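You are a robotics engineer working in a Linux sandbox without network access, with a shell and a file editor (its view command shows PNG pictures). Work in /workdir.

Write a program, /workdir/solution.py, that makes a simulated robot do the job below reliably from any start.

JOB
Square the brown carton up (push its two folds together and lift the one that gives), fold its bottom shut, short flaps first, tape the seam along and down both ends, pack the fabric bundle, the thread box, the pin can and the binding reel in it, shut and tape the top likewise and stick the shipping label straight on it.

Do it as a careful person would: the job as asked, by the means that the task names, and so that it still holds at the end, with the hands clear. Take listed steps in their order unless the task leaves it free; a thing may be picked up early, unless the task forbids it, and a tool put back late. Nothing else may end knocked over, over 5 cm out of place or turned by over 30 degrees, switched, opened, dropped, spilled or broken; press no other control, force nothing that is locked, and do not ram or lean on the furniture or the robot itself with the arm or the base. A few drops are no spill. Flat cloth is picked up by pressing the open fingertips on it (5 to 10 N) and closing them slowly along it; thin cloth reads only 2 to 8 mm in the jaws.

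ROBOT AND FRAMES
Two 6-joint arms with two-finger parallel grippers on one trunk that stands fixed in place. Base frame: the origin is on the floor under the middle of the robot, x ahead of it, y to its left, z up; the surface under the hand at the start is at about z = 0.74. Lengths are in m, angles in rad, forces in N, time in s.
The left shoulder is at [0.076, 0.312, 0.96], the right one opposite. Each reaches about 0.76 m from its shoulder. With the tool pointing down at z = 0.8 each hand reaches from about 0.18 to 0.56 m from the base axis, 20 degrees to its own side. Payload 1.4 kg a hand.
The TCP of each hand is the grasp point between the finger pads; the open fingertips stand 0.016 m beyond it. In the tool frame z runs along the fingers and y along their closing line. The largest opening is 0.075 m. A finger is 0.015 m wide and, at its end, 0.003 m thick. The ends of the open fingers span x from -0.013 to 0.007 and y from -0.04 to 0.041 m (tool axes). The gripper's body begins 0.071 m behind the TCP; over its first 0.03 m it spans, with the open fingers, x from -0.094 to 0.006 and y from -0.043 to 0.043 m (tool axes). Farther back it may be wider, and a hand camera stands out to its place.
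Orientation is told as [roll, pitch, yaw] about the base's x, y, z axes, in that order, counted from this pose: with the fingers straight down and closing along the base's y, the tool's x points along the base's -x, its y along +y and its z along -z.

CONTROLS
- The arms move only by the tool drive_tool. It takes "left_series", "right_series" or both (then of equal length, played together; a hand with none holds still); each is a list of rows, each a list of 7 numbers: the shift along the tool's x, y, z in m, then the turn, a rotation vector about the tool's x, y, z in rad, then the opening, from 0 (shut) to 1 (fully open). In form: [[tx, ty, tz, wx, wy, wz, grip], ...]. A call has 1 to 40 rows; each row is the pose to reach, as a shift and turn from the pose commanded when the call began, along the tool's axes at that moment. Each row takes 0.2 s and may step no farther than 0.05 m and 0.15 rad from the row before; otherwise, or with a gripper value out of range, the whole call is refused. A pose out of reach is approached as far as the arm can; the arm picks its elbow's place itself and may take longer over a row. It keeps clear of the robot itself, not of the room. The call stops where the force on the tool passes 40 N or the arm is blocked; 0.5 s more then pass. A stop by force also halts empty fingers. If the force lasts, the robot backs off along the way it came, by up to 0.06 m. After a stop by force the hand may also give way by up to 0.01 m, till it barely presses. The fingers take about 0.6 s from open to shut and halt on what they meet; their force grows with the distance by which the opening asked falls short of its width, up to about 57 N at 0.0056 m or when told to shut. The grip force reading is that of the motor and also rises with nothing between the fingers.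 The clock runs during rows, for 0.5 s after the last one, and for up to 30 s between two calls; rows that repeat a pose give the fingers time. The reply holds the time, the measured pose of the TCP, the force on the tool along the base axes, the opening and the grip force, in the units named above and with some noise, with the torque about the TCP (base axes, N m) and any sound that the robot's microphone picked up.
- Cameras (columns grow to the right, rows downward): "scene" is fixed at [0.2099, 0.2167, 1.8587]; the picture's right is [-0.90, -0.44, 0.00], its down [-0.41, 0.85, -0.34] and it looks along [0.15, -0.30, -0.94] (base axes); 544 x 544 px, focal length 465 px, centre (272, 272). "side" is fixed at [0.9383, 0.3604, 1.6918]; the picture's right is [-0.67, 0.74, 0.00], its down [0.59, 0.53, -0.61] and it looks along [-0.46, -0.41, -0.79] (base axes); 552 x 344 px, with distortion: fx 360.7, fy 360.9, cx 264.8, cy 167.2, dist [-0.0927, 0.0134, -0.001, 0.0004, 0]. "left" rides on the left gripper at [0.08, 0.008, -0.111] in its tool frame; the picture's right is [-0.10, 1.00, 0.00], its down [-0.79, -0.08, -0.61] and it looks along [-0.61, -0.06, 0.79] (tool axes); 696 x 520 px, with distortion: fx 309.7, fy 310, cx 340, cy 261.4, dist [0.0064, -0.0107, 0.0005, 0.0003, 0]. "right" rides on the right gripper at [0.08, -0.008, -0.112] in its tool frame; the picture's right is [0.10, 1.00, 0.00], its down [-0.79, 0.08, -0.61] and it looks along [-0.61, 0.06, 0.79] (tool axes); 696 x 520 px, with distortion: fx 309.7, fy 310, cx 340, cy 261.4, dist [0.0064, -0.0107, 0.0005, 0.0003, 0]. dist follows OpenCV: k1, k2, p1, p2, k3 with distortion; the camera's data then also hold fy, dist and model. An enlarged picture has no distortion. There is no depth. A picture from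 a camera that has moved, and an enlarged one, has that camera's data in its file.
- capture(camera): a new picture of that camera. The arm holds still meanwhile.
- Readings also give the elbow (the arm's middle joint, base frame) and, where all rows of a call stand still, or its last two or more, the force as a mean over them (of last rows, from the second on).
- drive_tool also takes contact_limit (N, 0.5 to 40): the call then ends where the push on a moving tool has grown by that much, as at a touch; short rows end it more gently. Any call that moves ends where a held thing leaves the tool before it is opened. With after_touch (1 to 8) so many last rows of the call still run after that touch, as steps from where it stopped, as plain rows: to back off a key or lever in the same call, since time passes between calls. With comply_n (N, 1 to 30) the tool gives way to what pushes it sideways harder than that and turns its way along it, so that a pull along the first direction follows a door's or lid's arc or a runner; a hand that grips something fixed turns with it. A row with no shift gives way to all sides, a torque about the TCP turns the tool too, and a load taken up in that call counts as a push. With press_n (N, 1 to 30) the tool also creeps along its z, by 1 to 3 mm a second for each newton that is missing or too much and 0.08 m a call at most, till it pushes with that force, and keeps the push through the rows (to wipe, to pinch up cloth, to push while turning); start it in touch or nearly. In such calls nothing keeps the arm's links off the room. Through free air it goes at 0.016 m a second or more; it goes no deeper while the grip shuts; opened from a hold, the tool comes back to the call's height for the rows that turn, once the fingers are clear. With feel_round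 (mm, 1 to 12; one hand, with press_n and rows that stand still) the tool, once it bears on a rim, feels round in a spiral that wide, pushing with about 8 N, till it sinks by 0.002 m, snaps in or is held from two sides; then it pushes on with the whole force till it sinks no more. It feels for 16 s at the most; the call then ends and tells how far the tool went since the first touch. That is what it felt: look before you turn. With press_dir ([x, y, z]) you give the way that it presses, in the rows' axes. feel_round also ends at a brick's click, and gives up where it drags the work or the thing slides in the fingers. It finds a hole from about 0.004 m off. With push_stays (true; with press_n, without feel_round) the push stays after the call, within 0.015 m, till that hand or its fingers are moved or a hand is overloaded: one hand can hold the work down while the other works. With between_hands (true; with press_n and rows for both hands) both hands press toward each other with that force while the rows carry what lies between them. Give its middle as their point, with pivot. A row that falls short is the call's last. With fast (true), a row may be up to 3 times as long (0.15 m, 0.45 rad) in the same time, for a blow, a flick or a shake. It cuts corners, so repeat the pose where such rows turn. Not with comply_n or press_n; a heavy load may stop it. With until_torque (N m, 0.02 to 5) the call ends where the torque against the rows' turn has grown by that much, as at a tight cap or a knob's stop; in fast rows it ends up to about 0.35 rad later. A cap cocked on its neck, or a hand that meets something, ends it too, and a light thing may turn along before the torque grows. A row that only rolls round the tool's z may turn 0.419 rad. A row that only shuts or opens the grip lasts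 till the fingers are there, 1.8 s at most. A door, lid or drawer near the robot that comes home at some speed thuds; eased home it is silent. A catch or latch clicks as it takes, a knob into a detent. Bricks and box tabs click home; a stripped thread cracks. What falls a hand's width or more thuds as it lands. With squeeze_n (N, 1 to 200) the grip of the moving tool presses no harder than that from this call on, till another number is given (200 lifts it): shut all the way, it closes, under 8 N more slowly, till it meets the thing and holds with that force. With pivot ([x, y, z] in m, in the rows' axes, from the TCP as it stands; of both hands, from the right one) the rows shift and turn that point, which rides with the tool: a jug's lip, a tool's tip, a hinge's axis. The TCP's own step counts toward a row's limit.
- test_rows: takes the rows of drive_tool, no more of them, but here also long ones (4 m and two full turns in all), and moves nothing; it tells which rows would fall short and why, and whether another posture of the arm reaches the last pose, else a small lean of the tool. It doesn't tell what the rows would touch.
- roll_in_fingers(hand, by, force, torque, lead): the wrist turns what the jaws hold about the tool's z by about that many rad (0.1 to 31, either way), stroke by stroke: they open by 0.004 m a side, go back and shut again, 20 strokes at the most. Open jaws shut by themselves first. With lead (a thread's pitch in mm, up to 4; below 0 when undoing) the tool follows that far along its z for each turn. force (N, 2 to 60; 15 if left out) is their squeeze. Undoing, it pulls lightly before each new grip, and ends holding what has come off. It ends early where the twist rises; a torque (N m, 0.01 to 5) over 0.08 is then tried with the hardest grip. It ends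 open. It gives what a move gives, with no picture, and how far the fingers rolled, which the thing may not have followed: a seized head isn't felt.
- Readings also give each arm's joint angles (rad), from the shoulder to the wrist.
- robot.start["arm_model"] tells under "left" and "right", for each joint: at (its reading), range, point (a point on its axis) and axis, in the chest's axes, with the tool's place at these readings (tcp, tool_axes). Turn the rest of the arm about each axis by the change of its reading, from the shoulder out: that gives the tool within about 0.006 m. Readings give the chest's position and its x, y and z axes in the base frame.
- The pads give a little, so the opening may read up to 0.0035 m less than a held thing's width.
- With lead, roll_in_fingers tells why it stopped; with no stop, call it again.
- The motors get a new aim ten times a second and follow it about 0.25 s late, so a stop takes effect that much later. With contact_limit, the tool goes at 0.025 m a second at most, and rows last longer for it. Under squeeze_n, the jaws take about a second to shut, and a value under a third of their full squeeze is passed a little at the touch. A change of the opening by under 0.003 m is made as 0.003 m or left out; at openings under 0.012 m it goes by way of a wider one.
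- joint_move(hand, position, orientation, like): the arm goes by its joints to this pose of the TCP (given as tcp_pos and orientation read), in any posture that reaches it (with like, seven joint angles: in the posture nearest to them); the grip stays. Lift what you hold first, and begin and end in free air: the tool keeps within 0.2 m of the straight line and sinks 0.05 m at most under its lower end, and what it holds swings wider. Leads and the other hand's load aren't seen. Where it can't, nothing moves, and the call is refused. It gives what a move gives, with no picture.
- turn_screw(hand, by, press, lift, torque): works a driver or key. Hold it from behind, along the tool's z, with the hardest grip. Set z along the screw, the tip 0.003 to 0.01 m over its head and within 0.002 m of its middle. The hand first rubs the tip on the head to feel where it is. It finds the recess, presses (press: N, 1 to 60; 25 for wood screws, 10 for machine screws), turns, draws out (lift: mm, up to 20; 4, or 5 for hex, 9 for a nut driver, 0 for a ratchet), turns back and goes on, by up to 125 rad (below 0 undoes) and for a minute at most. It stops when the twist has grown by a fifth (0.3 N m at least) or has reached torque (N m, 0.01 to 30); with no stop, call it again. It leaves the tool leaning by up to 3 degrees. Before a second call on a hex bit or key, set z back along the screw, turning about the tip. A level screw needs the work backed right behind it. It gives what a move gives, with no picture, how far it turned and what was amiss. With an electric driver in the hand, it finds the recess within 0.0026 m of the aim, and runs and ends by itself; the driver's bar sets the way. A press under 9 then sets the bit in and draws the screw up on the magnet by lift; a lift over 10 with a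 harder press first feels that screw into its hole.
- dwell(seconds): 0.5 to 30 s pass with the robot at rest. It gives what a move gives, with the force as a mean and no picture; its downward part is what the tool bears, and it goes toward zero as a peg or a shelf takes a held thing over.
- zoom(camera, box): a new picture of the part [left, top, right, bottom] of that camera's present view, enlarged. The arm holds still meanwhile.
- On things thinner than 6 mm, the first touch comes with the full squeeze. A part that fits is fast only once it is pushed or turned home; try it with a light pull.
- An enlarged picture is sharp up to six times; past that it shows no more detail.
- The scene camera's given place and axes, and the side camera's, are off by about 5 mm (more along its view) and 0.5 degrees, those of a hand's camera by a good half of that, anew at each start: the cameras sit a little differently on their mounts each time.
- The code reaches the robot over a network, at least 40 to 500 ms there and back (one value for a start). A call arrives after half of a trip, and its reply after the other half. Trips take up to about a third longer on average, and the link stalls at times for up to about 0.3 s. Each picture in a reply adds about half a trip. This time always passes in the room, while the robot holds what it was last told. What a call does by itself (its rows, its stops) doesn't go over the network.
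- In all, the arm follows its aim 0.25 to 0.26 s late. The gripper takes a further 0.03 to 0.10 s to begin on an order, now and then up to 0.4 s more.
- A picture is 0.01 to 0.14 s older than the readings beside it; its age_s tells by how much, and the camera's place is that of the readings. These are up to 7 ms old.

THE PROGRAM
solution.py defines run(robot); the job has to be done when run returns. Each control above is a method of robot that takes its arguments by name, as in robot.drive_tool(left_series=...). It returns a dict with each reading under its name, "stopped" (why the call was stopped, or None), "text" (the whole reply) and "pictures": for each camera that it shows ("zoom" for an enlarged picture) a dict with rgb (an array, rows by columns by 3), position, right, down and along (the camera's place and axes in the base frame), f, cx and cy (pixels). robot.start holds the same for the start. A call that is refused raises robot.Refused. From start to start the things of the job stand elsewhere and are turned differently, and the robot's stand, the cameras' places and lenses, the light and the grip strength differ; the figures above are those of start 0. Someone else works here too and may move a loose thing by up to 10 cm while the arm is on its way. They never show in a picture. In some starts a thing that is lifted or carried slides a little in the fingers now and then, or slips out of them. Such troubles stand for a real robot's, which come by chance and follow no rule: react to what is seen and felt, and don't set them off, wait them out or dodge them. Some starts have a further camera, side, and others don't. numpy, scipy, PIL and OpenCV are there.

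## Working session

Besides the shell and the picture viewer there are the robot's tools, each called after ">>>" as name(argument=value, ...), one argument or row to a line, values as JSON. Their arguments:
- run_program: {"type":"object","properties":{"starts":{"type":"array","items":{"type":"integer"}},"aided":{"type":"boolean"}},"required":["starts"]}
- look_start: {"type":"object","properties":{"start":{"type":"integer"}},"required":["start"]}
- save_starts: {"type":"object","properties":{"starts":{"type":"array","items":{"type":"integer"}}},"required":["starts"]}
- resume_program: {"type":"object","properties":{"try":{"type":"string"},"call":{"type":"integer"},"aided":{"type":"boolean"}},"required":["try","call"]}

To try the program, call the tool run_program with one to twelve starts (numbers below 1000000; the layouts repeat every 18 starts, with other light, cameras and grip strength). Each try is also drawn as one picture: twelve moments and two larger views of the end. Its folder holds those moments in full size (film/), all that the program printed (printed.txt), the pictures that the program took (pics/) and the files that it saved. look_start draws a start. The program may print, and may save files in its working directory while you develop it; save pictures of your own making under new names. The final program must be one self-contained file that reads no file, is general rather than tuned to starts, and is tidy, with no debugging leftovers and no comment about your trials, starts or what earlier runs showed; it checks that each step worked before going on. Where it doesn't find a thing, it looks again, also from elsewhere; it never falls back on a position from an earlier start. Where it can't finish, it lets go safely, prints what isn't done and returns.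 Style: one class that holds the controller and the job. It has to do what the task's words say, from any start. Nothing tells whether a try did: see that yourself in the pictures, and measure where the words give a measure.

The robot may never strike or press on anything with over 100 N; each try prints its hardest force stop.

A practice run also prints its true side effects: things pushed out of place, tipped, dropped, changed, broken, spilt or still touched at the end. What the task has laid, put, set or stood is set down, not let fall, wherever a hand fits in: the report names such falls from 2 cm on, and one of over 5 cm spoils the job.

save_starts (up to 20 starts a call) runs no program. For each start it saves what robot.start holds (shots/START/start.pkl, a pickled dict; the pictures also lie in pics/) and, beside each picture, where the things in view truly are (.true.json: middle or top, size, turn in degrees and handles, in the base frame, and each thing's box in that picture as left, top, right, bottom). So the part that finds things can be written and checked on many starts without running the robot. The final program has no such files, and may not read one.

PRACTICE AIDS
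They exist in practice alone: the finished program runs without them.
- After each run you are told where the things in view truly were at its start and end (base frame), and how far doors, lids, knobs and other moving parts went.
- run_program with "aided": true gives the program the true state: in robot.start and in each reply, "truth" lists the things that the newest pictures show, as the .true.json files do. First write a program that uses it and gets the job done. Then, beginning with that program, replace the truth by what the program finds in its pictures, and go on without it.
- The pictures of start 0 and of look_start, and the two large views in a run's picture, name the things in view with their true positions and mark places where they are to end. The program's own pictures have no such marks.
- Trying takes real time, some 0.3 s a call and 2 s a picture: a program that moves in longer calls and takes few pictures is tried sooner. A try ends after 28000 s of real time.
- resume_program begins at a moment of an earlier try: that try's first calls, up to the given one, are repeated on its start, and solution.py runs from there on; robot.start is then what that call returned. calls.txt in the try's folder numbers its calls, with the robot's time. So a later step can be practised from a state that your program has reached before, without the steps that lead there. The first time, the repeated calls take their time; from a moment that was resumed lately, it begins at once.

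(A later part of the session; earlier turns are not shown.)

View /workdir/v/slip236.png

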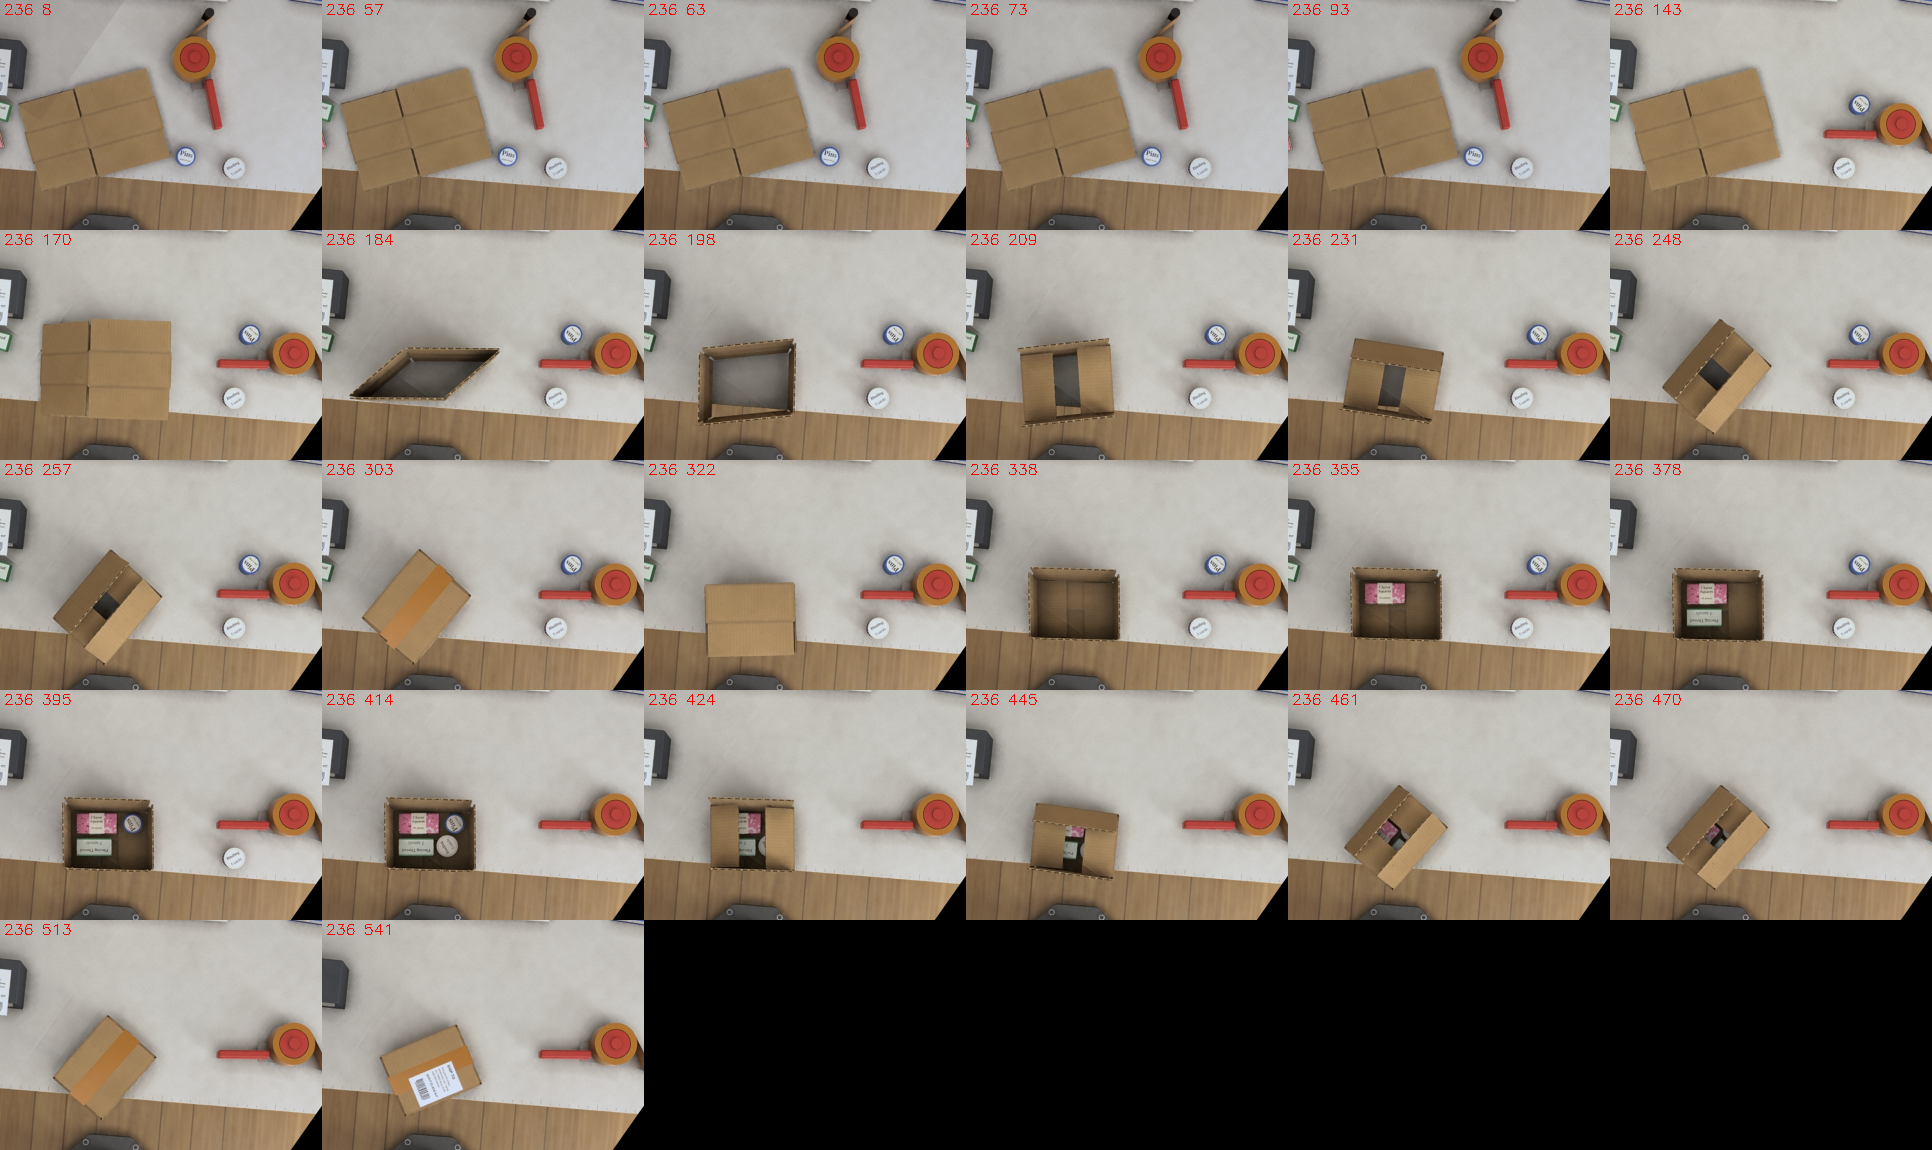

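View /workdir/v/slip243.png

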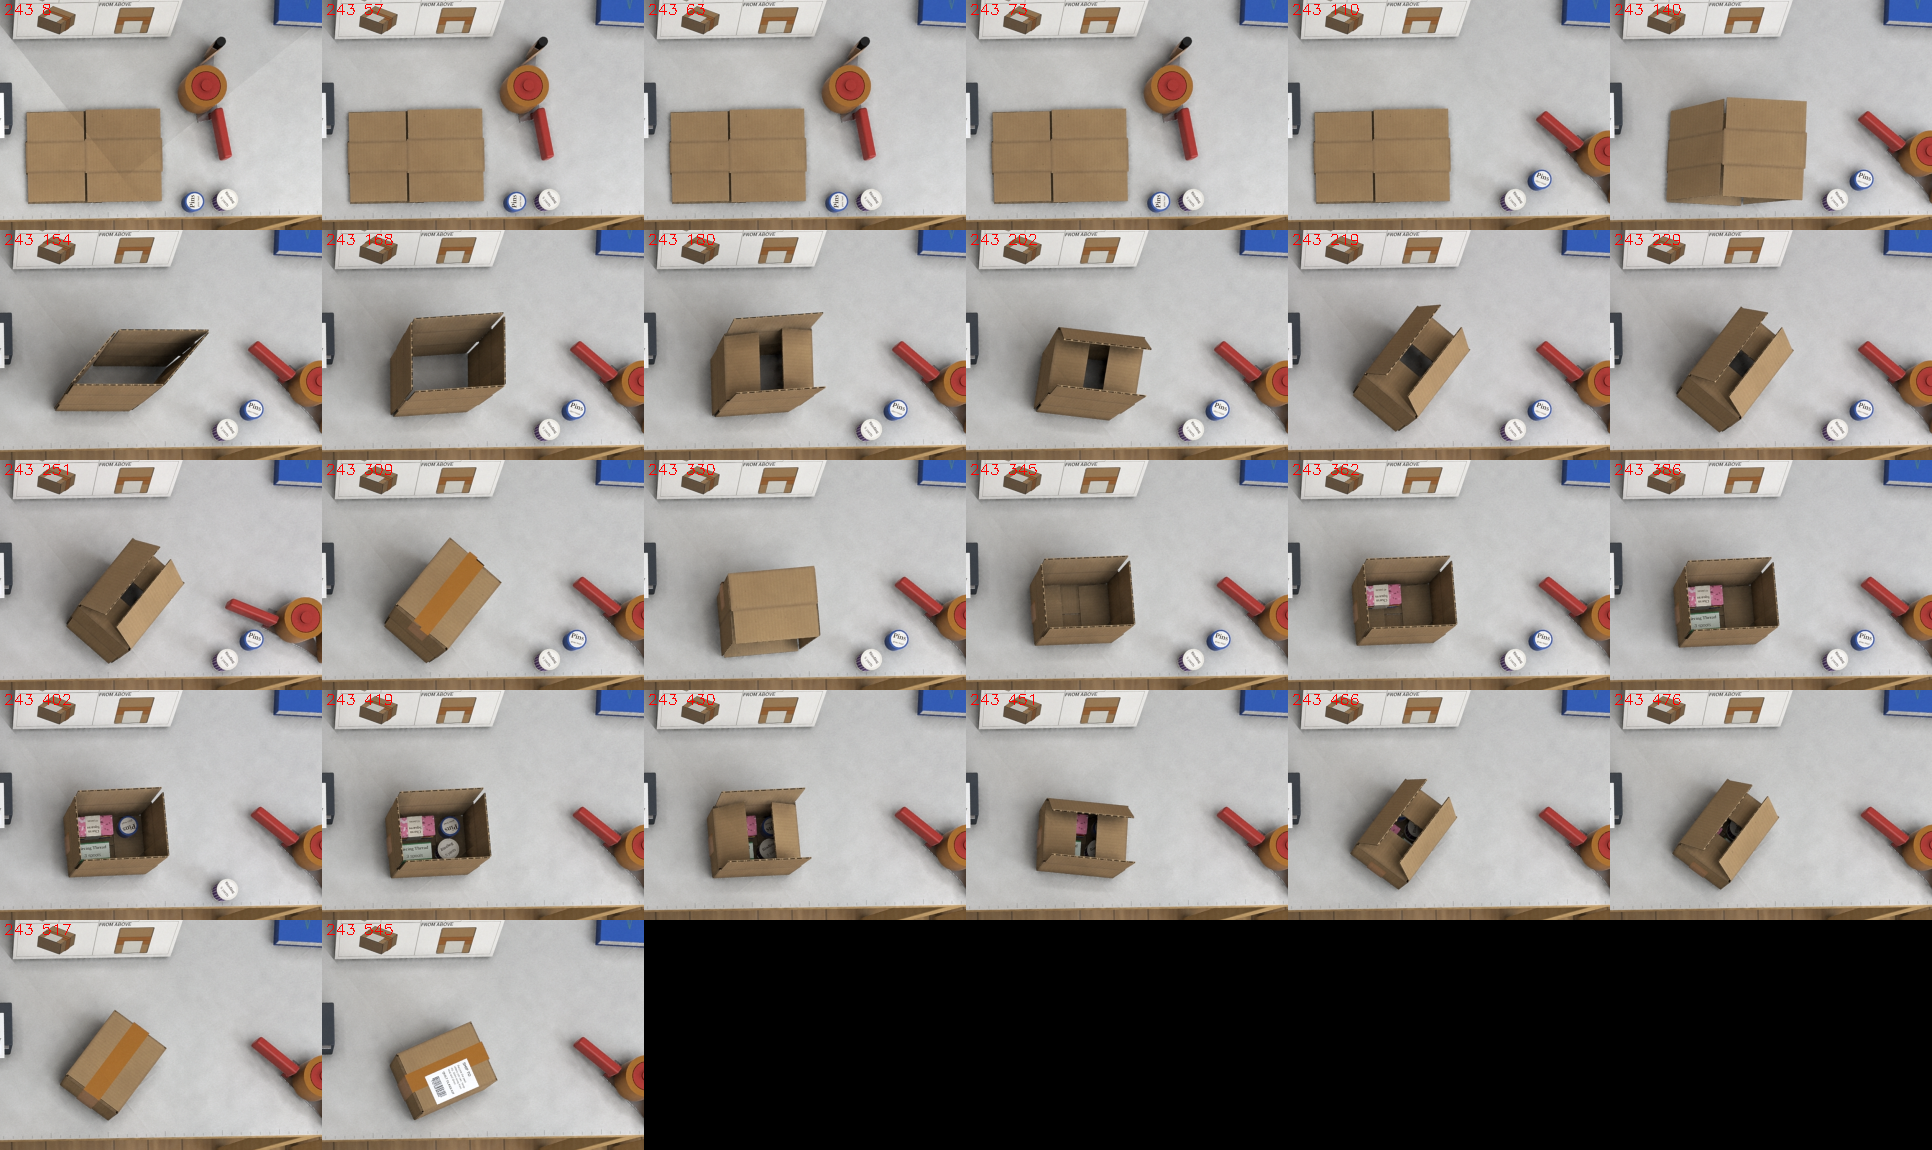

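View /workdir/v/slip245.png

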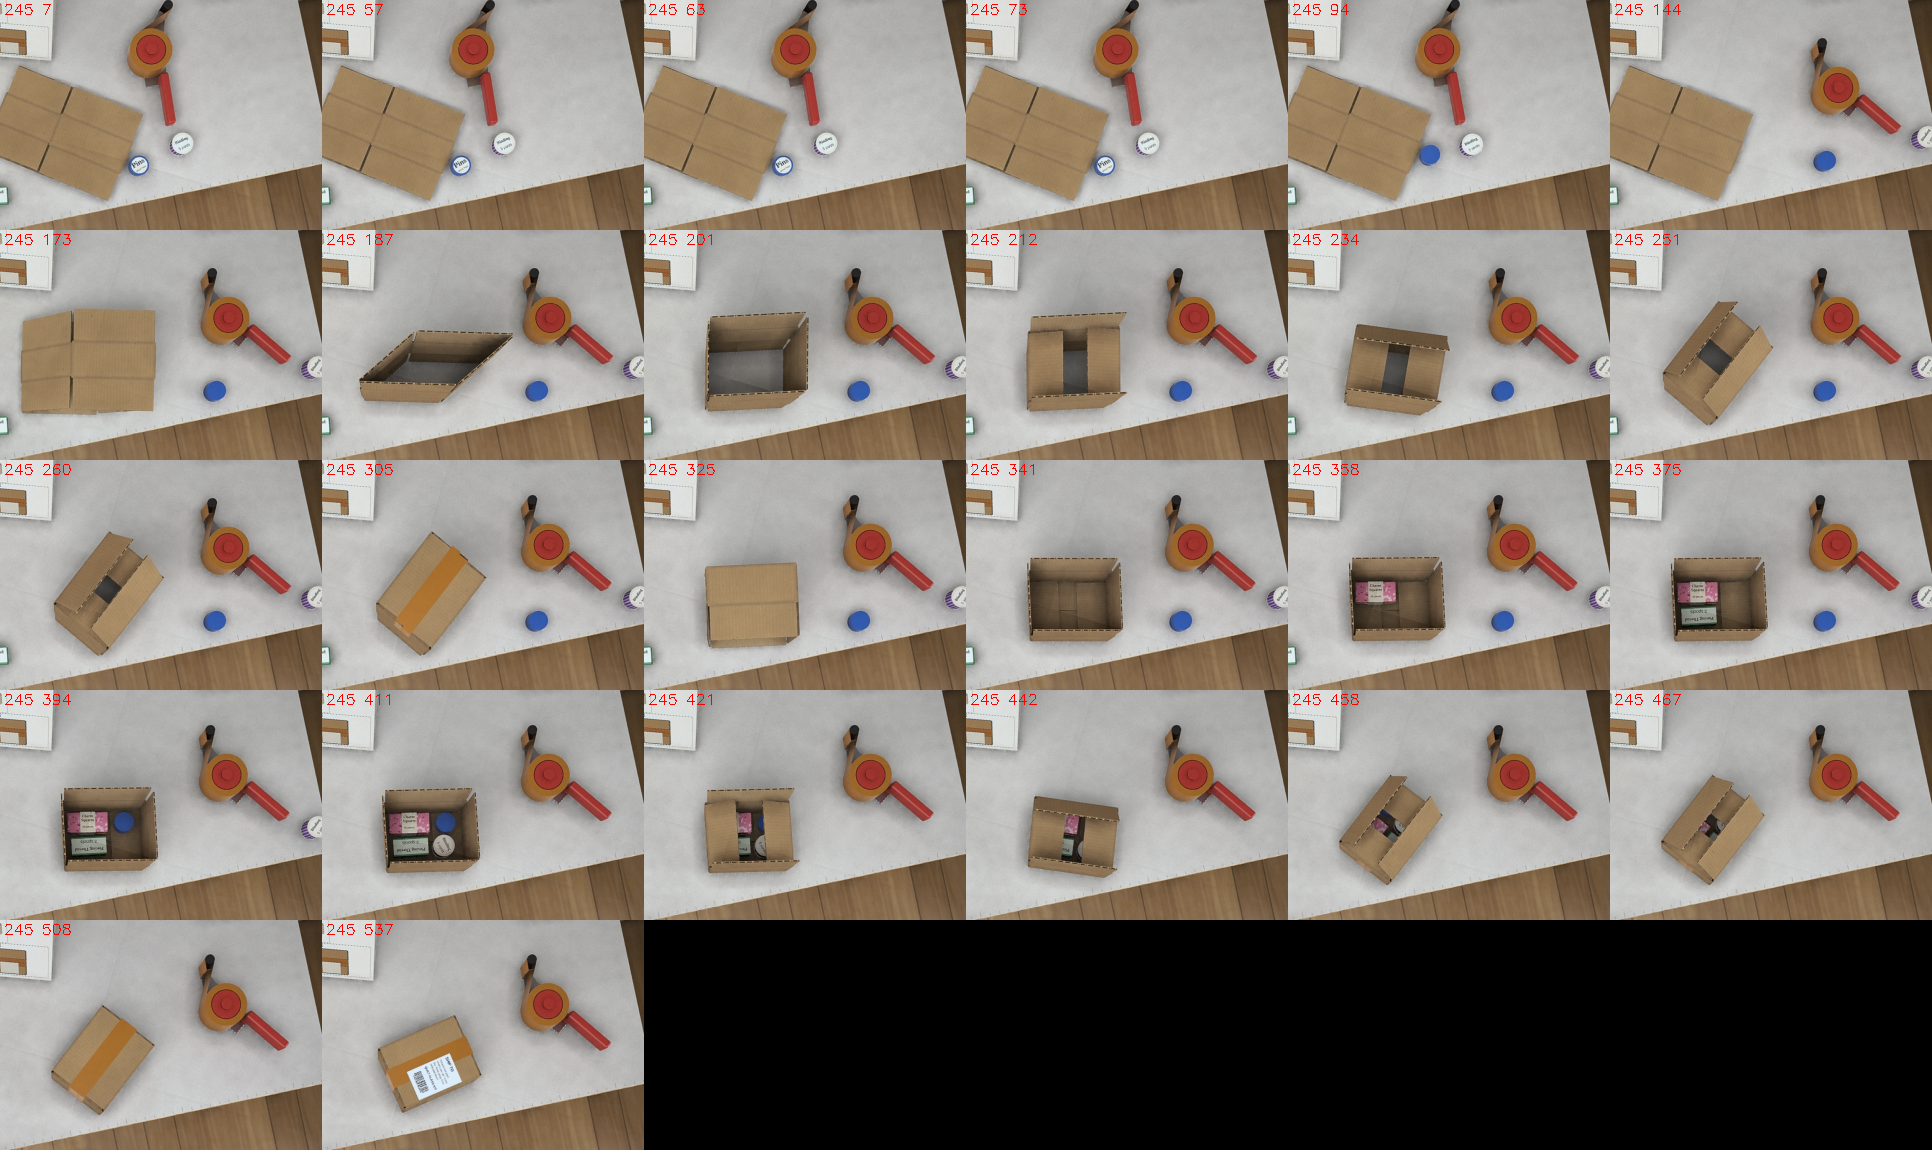

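```bash
cd /workdir && export OMP_NUM_THREADS=1 && ls runs/097_*245/film; grep -n "def run\|def job\|def work\|def do_job" solution.py; tail -75 solution.py
```

```text
00_0s.png
01_40s.png
02_77s.png
03_103s.png
04_152s.png
05_234s.png
06_328s.png
07_465s.png
08_648s.png
09_760s.png
10_891s.png
11_1033s.png
898:def working_grasps(name):
1974:    def work(self):
1996:def run(robot):
        self.move({'left': shifted(self.way['left'], Z * .04), 'right': stamp(spot, .008, .03)})
        self.park('left')

    def press_label(self):
        """Presses the whole label on, and sees whether it lies straight."""
        spot = self.label_spot()
        self.travel(right=stamp(spot, 0, .03))
        self.go('right', *stamps(spot, -.01, -.029, -.047, .027, .047), stamp(spot, .047, .04), step=.012)
        self.find_carton(self.carton)
        spot = self.label_spot()
        label = fit_label(self.close_up(spot.p, .15), spot)
        require(label and label.R[:, 0] @ spot.R[:, 0] > cos(5), 'the label does not lie straight on the carton')

    def let_go(self):
        """Takes both hands off what they touch, sets down what they carry, and parks them."""
        if not self.arrived(self.adrift, .03):
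            self.take_over()
        busy = [hand for hand in ('right', 'left') if norm(self.pose(hand).p - parked(hand).p) > .05]
        if busy:
            self.move({hand: Way(*self.pose(hand), None if self.load[hand] else min(self.opening(hand) / JAWS + .2, 1))
                       for hand in busy})
        for hand in busy:
            way = self.way[hand]
            self.go(hand, above(hand, way, .05) if self.load[hand] else eased(hand, backed(way, .06)))
        for hand, load in self.load.items():
            if load and load[0] != LABEL:
                self.put(hand, self.taken_from[hand])
        self.park()

    def look_again(self):
        """Finds the carton after a mishap, in which it may have sheared, risen or fallen."""
        if carton := self.carton:
            others = [lie(*carton.p[:2], heading(carton), skew)
                      for lie in (standing, on_its_side) for skew in (25, 45, 65, 85) if shears(carton)]
            self.find_carton(carton, *others)

    def attempt(self, step, *arguments):
        """Does a step; when it fails, lets go, looks at the carton again and begins the step anew."""
        for tries_left in (3, 2, 1, 0):
            try:
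                if tries_left < 3:
                    self.let_go()
                    self.look_again()
                if self.room_made:
                    self.keep_room()
                return step(*arguments)
            except (RuntimeError, self.robot.Refused) as trouble:
                if not tries_left:
                    raise
                print(f'Trying again, as {trouble}.')

    def work(self):
        """Does the job, or as much of it as can be done."""
        shut = [(self.fold_short_flaps,), (self.fold_far_flap,), (self.fold_near_flap,), (self.press_long_flaps,)]
        job = {'square the carton up': [(self.map_table,), (self.calibrate,), (self.map_table,), (self.map_room,),
                                        (self.make_room,), (self.open_carton,), (self.erect,), (self.square,)],
               'fold its bottom shut': shut,
               'tape its bottom': [(self.tape,)],
               'pack it': [(self.lay_on_side,), (self.stand_on_bottom,), *[(self.pack, name) for name in ITEMS]],
               'shut its top': shut,
               'tape its top': [(self.tape,)],
               'stick the label on': [(self.lay_label,), (self.press_label,)]}
        try:
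            for part, steps in list(job.items()):
                for step in steps:
                    self.attempt(*step)
                del job[part]
        except (RuntimeError, self.robot.Refused) as trouble:
            print(f'Stopped, as {trouble}. Still to do: {", ".join(job)}.')
            with contextlib.suppress(RuntimeError, self.robot.Refused):
                self.let_go()


def run(robot):
    Packer(robot).work()
```

```bash
cd /workdir && cp runs/097_*245/film.png v/film245.png && tail -30 runs/097_*245/calls.txt | cut -c1-160
```

```text
461 955.8 s drive_tool
462 961.4 s drive_tool
463 961.5 s zoom
464 961.9 s zoom
465 965.3 s drive_tool
466 965.4 s capture
467 967.9 s drive_tool
468 969.0 s drive_tool
469 972.6 s drive_tool
470 977.3 s drive_tool
471 977.4 s zoom
472 981.8 s drive_tool
473 985.4 s drive_tool
474 991.9 s drive_tool
475 993.2 s drive_tool
476 995.6 s drive_tool
477 997.1 s drive_tool
478 1001.1 s drive_tool
479 1005.3 s drive_tool
480 1005.4 s zoom
481 1005.5 s zoom
482 1005.7 s zoom
483 1005.9 s zoom
484 1009.9 s drive_tool
485 1018.6 s drive_tool
486 1027.2 s drive_tool
487 1028.5 s drive_tool
488 1032.2 s drive_tool
489 1032.4 s zoom
490 1032.8 s zoom
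```

View /workdir/v/film245.png

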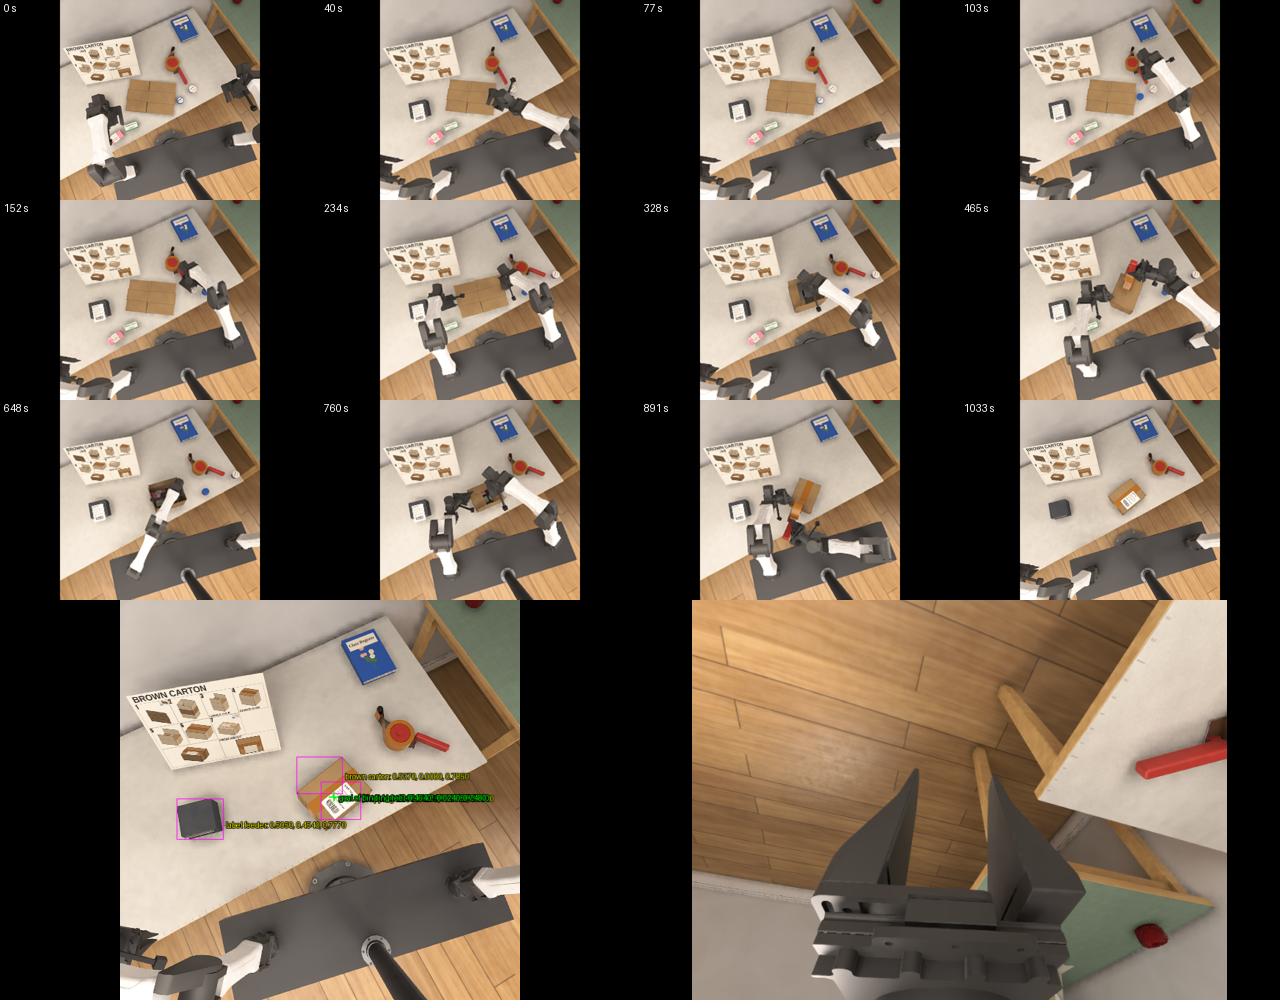

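```bash
cd /workdir && ls; ls src; cat NOTES* notes* 2>/dev/null | grep -n -i "gun" | head -30; grep -n "def " solution.py | sed -n 95,220p
```

```text
b.py
cal.py
cal2.py
cal3.py
cam.py
dr.py
dry.py
e1.py
e10.py
e11.py
e12.py
e13.py
e14.py
e15.py
e16.py
e17.py
e18.py
e19.py
e2.py
e20.py
e21.py
e22.py
e23.py
e24.py
e25.py
e26.py
e27.py
e28.py
e29.py
e3.py
e30.py
e31.py
e4.py
e5.py
e6.py
e7.py
e8.py
e9.py
ed.py
final_087.py
final_088.py
final_093.py
final_094.py
final_096.py
fz.py
geo.py
kin.py
l.py
lg.py
lib0.py
lib1.py
lint.py
maps.py
mk.py
mont.py
p1.py
p2.py
p3.py
p4.py
p5.py
p6.py
p7.py
pic.py
pics
pl.py
runs
shots
sn.py
solution.py
src
src_084
src_088
start0
t.py
t2.py
t_cal.py
t_cal2.py
t_done.py
t_fit.py
t_gap.py
t_hand.py
t_lab.py
t_like.py
t_over.py
t_packed.py
t_r.py
t_r2.py
t_reel.py
t_round.py
t_round2.py
t_round3.py
t_slip.py
t_su.py
t_su2.py
t_tape.py
t_zone.py
tc.py
tc2.py
tc3.py
tc4.py
tg.py
tv.py
v
x.py
x1.py
x2.py
x3.py
x4.py
x5.py
x6.py
a_kin.py
b_vis.py
c_way.py
d_ctl.py
dev.py
e_job.py
z_run.py
7: Board: label goes on top, long side along the carton's length, on one half (overlaps tape). Gun lies on side at right, label feeder at left (label overhangs ~.025 toward robot, z=.815)
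8:Gun (lying; a along handle toward roller, b toward blade/roll side = left when handle points at robot), origin handle front end: handle a -.128..0, .02 wide, centre z .769;
16: Things may be 3-5 cm from the carton's folds (feeder .075 high at left, items; gun/pin can at right). 'Someone' moved thread box 8 cm in start 9 while left arm approached.
26:truth lists are capped (gun mostly missing) -> own perception needed. maps.py -> v/maps.png orthophotos of 18 layouts. Start 5 is roomy (carton y -.09..+.27).
27:Gun picked from above points UP when tool is pitched forward; J6 can't flip. So top taping = tool sideways/down (grasp tilted <=40deg forward), gun's up-face toward -Y, travel toward robot (seam ~ along x).
35:IK study: normal gun grasp can't tape (unreachable). FLIP grasp (x_tool=+a, from top, tilt 0-20) works for right hand with seam dir b yaw -30..-60 (margin .5+). Needs regrasp on table: turn gun to arm azimuth +72..110 first (and reverse to put back).
36:mont.py width is PER TILE (use ~450). dry.py start = kinematic dry run of solution.py. Run 030 (start5): gun regrasp on table works (normal tau25 at a=-.045 -> set down yaw 85 -> flip tau15); opening .0218; truth gun centre = O+.030a+.018b, handle = centre-.093a-.017b. 030_start5@18 gun vertical.
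37:Runs 031-033: roller pressed 5-15 N and rolled on FLAT carton wall (gam 0/20/55, both directions) lays NO tape -> probably only on squared/closed carton. Gun ~4-5 N. lib1: WG/roller/GS gun helpers, WW wrench ff.
48:045_start5@108 (log 45 last) = gun in flip grasp 35 mm off right end wall, left holding. Gun true vs read within 3 mm. Right cam doesn't see roller.
50:Runs 046/047 (e22.py, lib1 Gun class): tape pays out ('heard: rip' in reply text) when roller is pressed on end wall with 5.5 N (not with 2.8 N), on top with ~3 N down. Pay-out tension tiny (<1 N). Roller soft: .17 N/mm, z and m coupled; roller touches wall at u=.110, top at z=+.018 (read).
52:Run 049: tape is laid only where roller presses >=~3 N (short gaps get filled); 'heard: snap' when roller is ~.12 from last stuck point. Last wall needs left brace on far flap: only has clearance at psi -40..-45 (tip u=0,m=.055, z=-Z+.35rad-.4tang, J6 roll -100). geo.gun_spheres/gun_pose.
54:Runs 050-053 (e24/e25): two-fingertip top rotation slips (gets half). Two-hand squeeze on end walls (SQ, cone 35deg, 7 N) lifts fine but carton slips every time between sweep ph=30 and 35 (cause unknown). 050_start5@147 (log 50 idx 10) = hands beside carton (pose U, half taped, yaw -74), gun lying at (.54,-.35) touches right hand if carton x>.5.
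67:Runs 064/065: near crease OK (lean 74, yaw 18). CUT WORKS: on last wall tilt 55->28 with 6 N gives 'snap'. Gun must be gauged in hand (hub_offset); grasp 15 mm too far forward -> 5deg droop -> no tape. l.py RUN [from to] prints log; sn.py snapshot('64_1',n).
68:Run 066: whole bottom taping, cut, gun put-down, straighten WORK. lay_on_side at 7 N/-.05 only swung 12deg -> now -.064, 5 N, finger sweep. Upright/lying silhouettes alike -> use taped_share.
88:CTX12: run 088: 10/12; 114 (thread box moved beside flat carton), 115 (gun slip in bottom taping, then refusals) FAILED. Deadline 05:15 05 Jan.
89:Added mast, gun returns over seam, drive(), keep_room before every step, fallen can/reel. x5.py tips items for practice.
91:Run 091: 115 OK (gun slipped once, recovered); 14 can patch failed -> drum template match (detect_fallen first). Run 092 tests it.
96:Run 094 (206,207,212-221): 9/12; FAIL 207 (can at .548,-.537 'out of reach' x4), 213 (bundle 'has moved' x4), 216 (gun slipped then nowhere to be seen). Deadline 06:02
97:094 causes: 207 book corner cut by picture border taken for can; 213 template cut by border; 216 gun fell on edge after cut. Fixed: pictured(), in_sight, reel thr .85, taped() re-entrancy. fz.py = planner fuzz
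815:def squaring_pinch(hand, carton):
821:def long_pinch(carton, wall, angle, down=0):
827:def flap_push(carton, wall, along, R, angle, push=0, gap=0):
833:def short_push(hand, carton, angle, *push_and_gap):
839:def long_push(hand, carton, angle, *push_and_gap):
845:def short_hold(carton, z, down=0):
850:def seam_hold(carton, z, down=0):
855:def brace(carton, z, down=0):
860:def pad(hand, point, force=ZERO):
867:def squeeze(hand, frame, x, z, pitch, push, gap=0):
874:def item_grasp(name, yaw, lean):
880:def lowering(carton, name, grasp):
888:def gun_grasp(lean, for_taping=False):
894:def item_grasps(name, *leans):
898:def working_grasps(name):
903:def moving_grasps(name):
908:def rolling(carton, grasp, y, z, tilt, force=ZERO):
916:def label_pinch(label, back=0, up=0):
921:def laying(spot, grasp, slope, height=0):
927:def stamp(spot, x, z, down=0):
932:def stamps(spot, *places):
937:def require(condition, complaint):
945:    def __init__(self, robot):
964:    def call(self, control, **arguments):
971:    def read_joints(self, hand):
974:    def pose(self, hand):
977:    def opening(self, hand):
980:    def arrived(self, hands, slack):
984:    def take_over(self):
992:    def deflection(self, hand, q, force, at):
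1001:    def midway(self, hand, goal, share, by_joints):
1012:    def tcp(self, hand, aim):
1015:    def rows_needed(self, hand, aims, step):
1022:    def move(self, *stations, step=.02, by_joints=False, **options):
1043:    def play(self, aims, options):
1070:    def drive(self, **arguments):
1081:    def go(self, hand, *ways, **options):
1084:    def both(self, *makers, **options):
1088:    def grip(self, hands, opening, newtons=200):
1091:    def posts(self, *skipped):
1099:    def balls(self, hand, q, grip):
1107:    def route(self, hand, goal, other_way):
1113:        def room(q):
1120:        def shortfall(vias):
1125:        def lifted(way, up, back):
1142:    def travel(self, **goals):
1154:    def anchor(self, hand):
1163:    def park(self, *hands):
1171:    def zoom(self, *box):
1174:    def close_up(self, point, half):
1181:    def overview(self):
1188:    def hand_view(self, hand):
1192:    def unhidden(self, view):
1203:    def in_sight(self, posts):
1209:    def over_table(self, points):
1213:    def usable(self, view):
1218:    def viewpoints(self, hand, target, count):
1236:    def note(self, name, view, middle, half):
1247:    def fallen(self, name):
1251:    def survey(self, names):
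1259:    def search(self, name):
1271:    def find(self, name):
1278:    def look_closely(self, hand, name):
1295:    def find_carton(self, *guesses, anywhere=False):
1297:        def look(view, least, turns=range(-60, 61, 5), far=.2):
1318:    def map_table(self):
1325:    def map_room(self):
1341:    def sighting(self, view, reaches):
1343:        def shape(x):
1354:    def calibrate(self):
1377:        def errors(x):
1394:    def room_round(self, posts):
1398:    def comfort(self, name, pose, grasp, posts):
1407:    def best_grasp(self, name, grasps):
1415:    def kept_free(self, name):
1421:    def best_spot(self, name, grasp, *ignored):
1440:    def pick(self, name, grasps):
1459:    def gauge_gun(self):
1468:    def put(self, hand, spot):
1479:    def drag(self, start, goal, spots):
1481:        def spot(hand, share):
1484:        def pads(share, height, down, pull=0):
1493:    def pull_clear(self, name):
1495:        def merit(goal):
1510:    def relocate(self, name):
1521:    def fetch(self, name):
1532:    def plan_zone(self):
1541:        def swept(flat):
1544:        def merit(flat):
1550:        def bench_merit(bench):
1560:    def clear_zone(self, names, slack):
1567:    def make_room(self):
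1576:    def keep_room(self):
1582:    def slide_carton(self, goal, spots):
1592:    def open_carton(self):
1594:        def touching(height):
1597:        def contact(hand):
1600:        def push(lift, newtons):
1629:    def stand_up(self, goal):
1631:        def merit(choice):
1647:    def holds_card(self, hand):
1650:    def hold_card(self, hands):
1654:    def before_bench(self, skew):
1659:    def erect(self):
1665:    def square(self):
1667:        def pinches(carton, height=0):
1682:    def fold_short_flaps(self):
1684:        def pushes(angle, push=0, gap=0):
1701:    def pinch_long_flap(self, wall):
1709:    def carry_by_flap(self, wall, angle, yaw):
1716:    def crease_long_flap(self, wall, start):
1723:    def release_long_flap(self, near_angle):
1729:    def fold_far_flap(self):
1742:    def fold_near_flap(self):
1750:    def press_long_flaps(self):
1752:        def pushes(*angle_push_and_gap):
1761:    def roll(self, *points):
1769:    def hold_seam(self):
1776:    def start_tape(self):
1792:    def end_tape(self):
1806:    def cut_tape(self):
1819:    def taped(self):
1826:    def tape(self):
1838:    def straighten(self, yaw):
1843:    def lay_on_side(self):
1845:        def squeezes(*where):
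```

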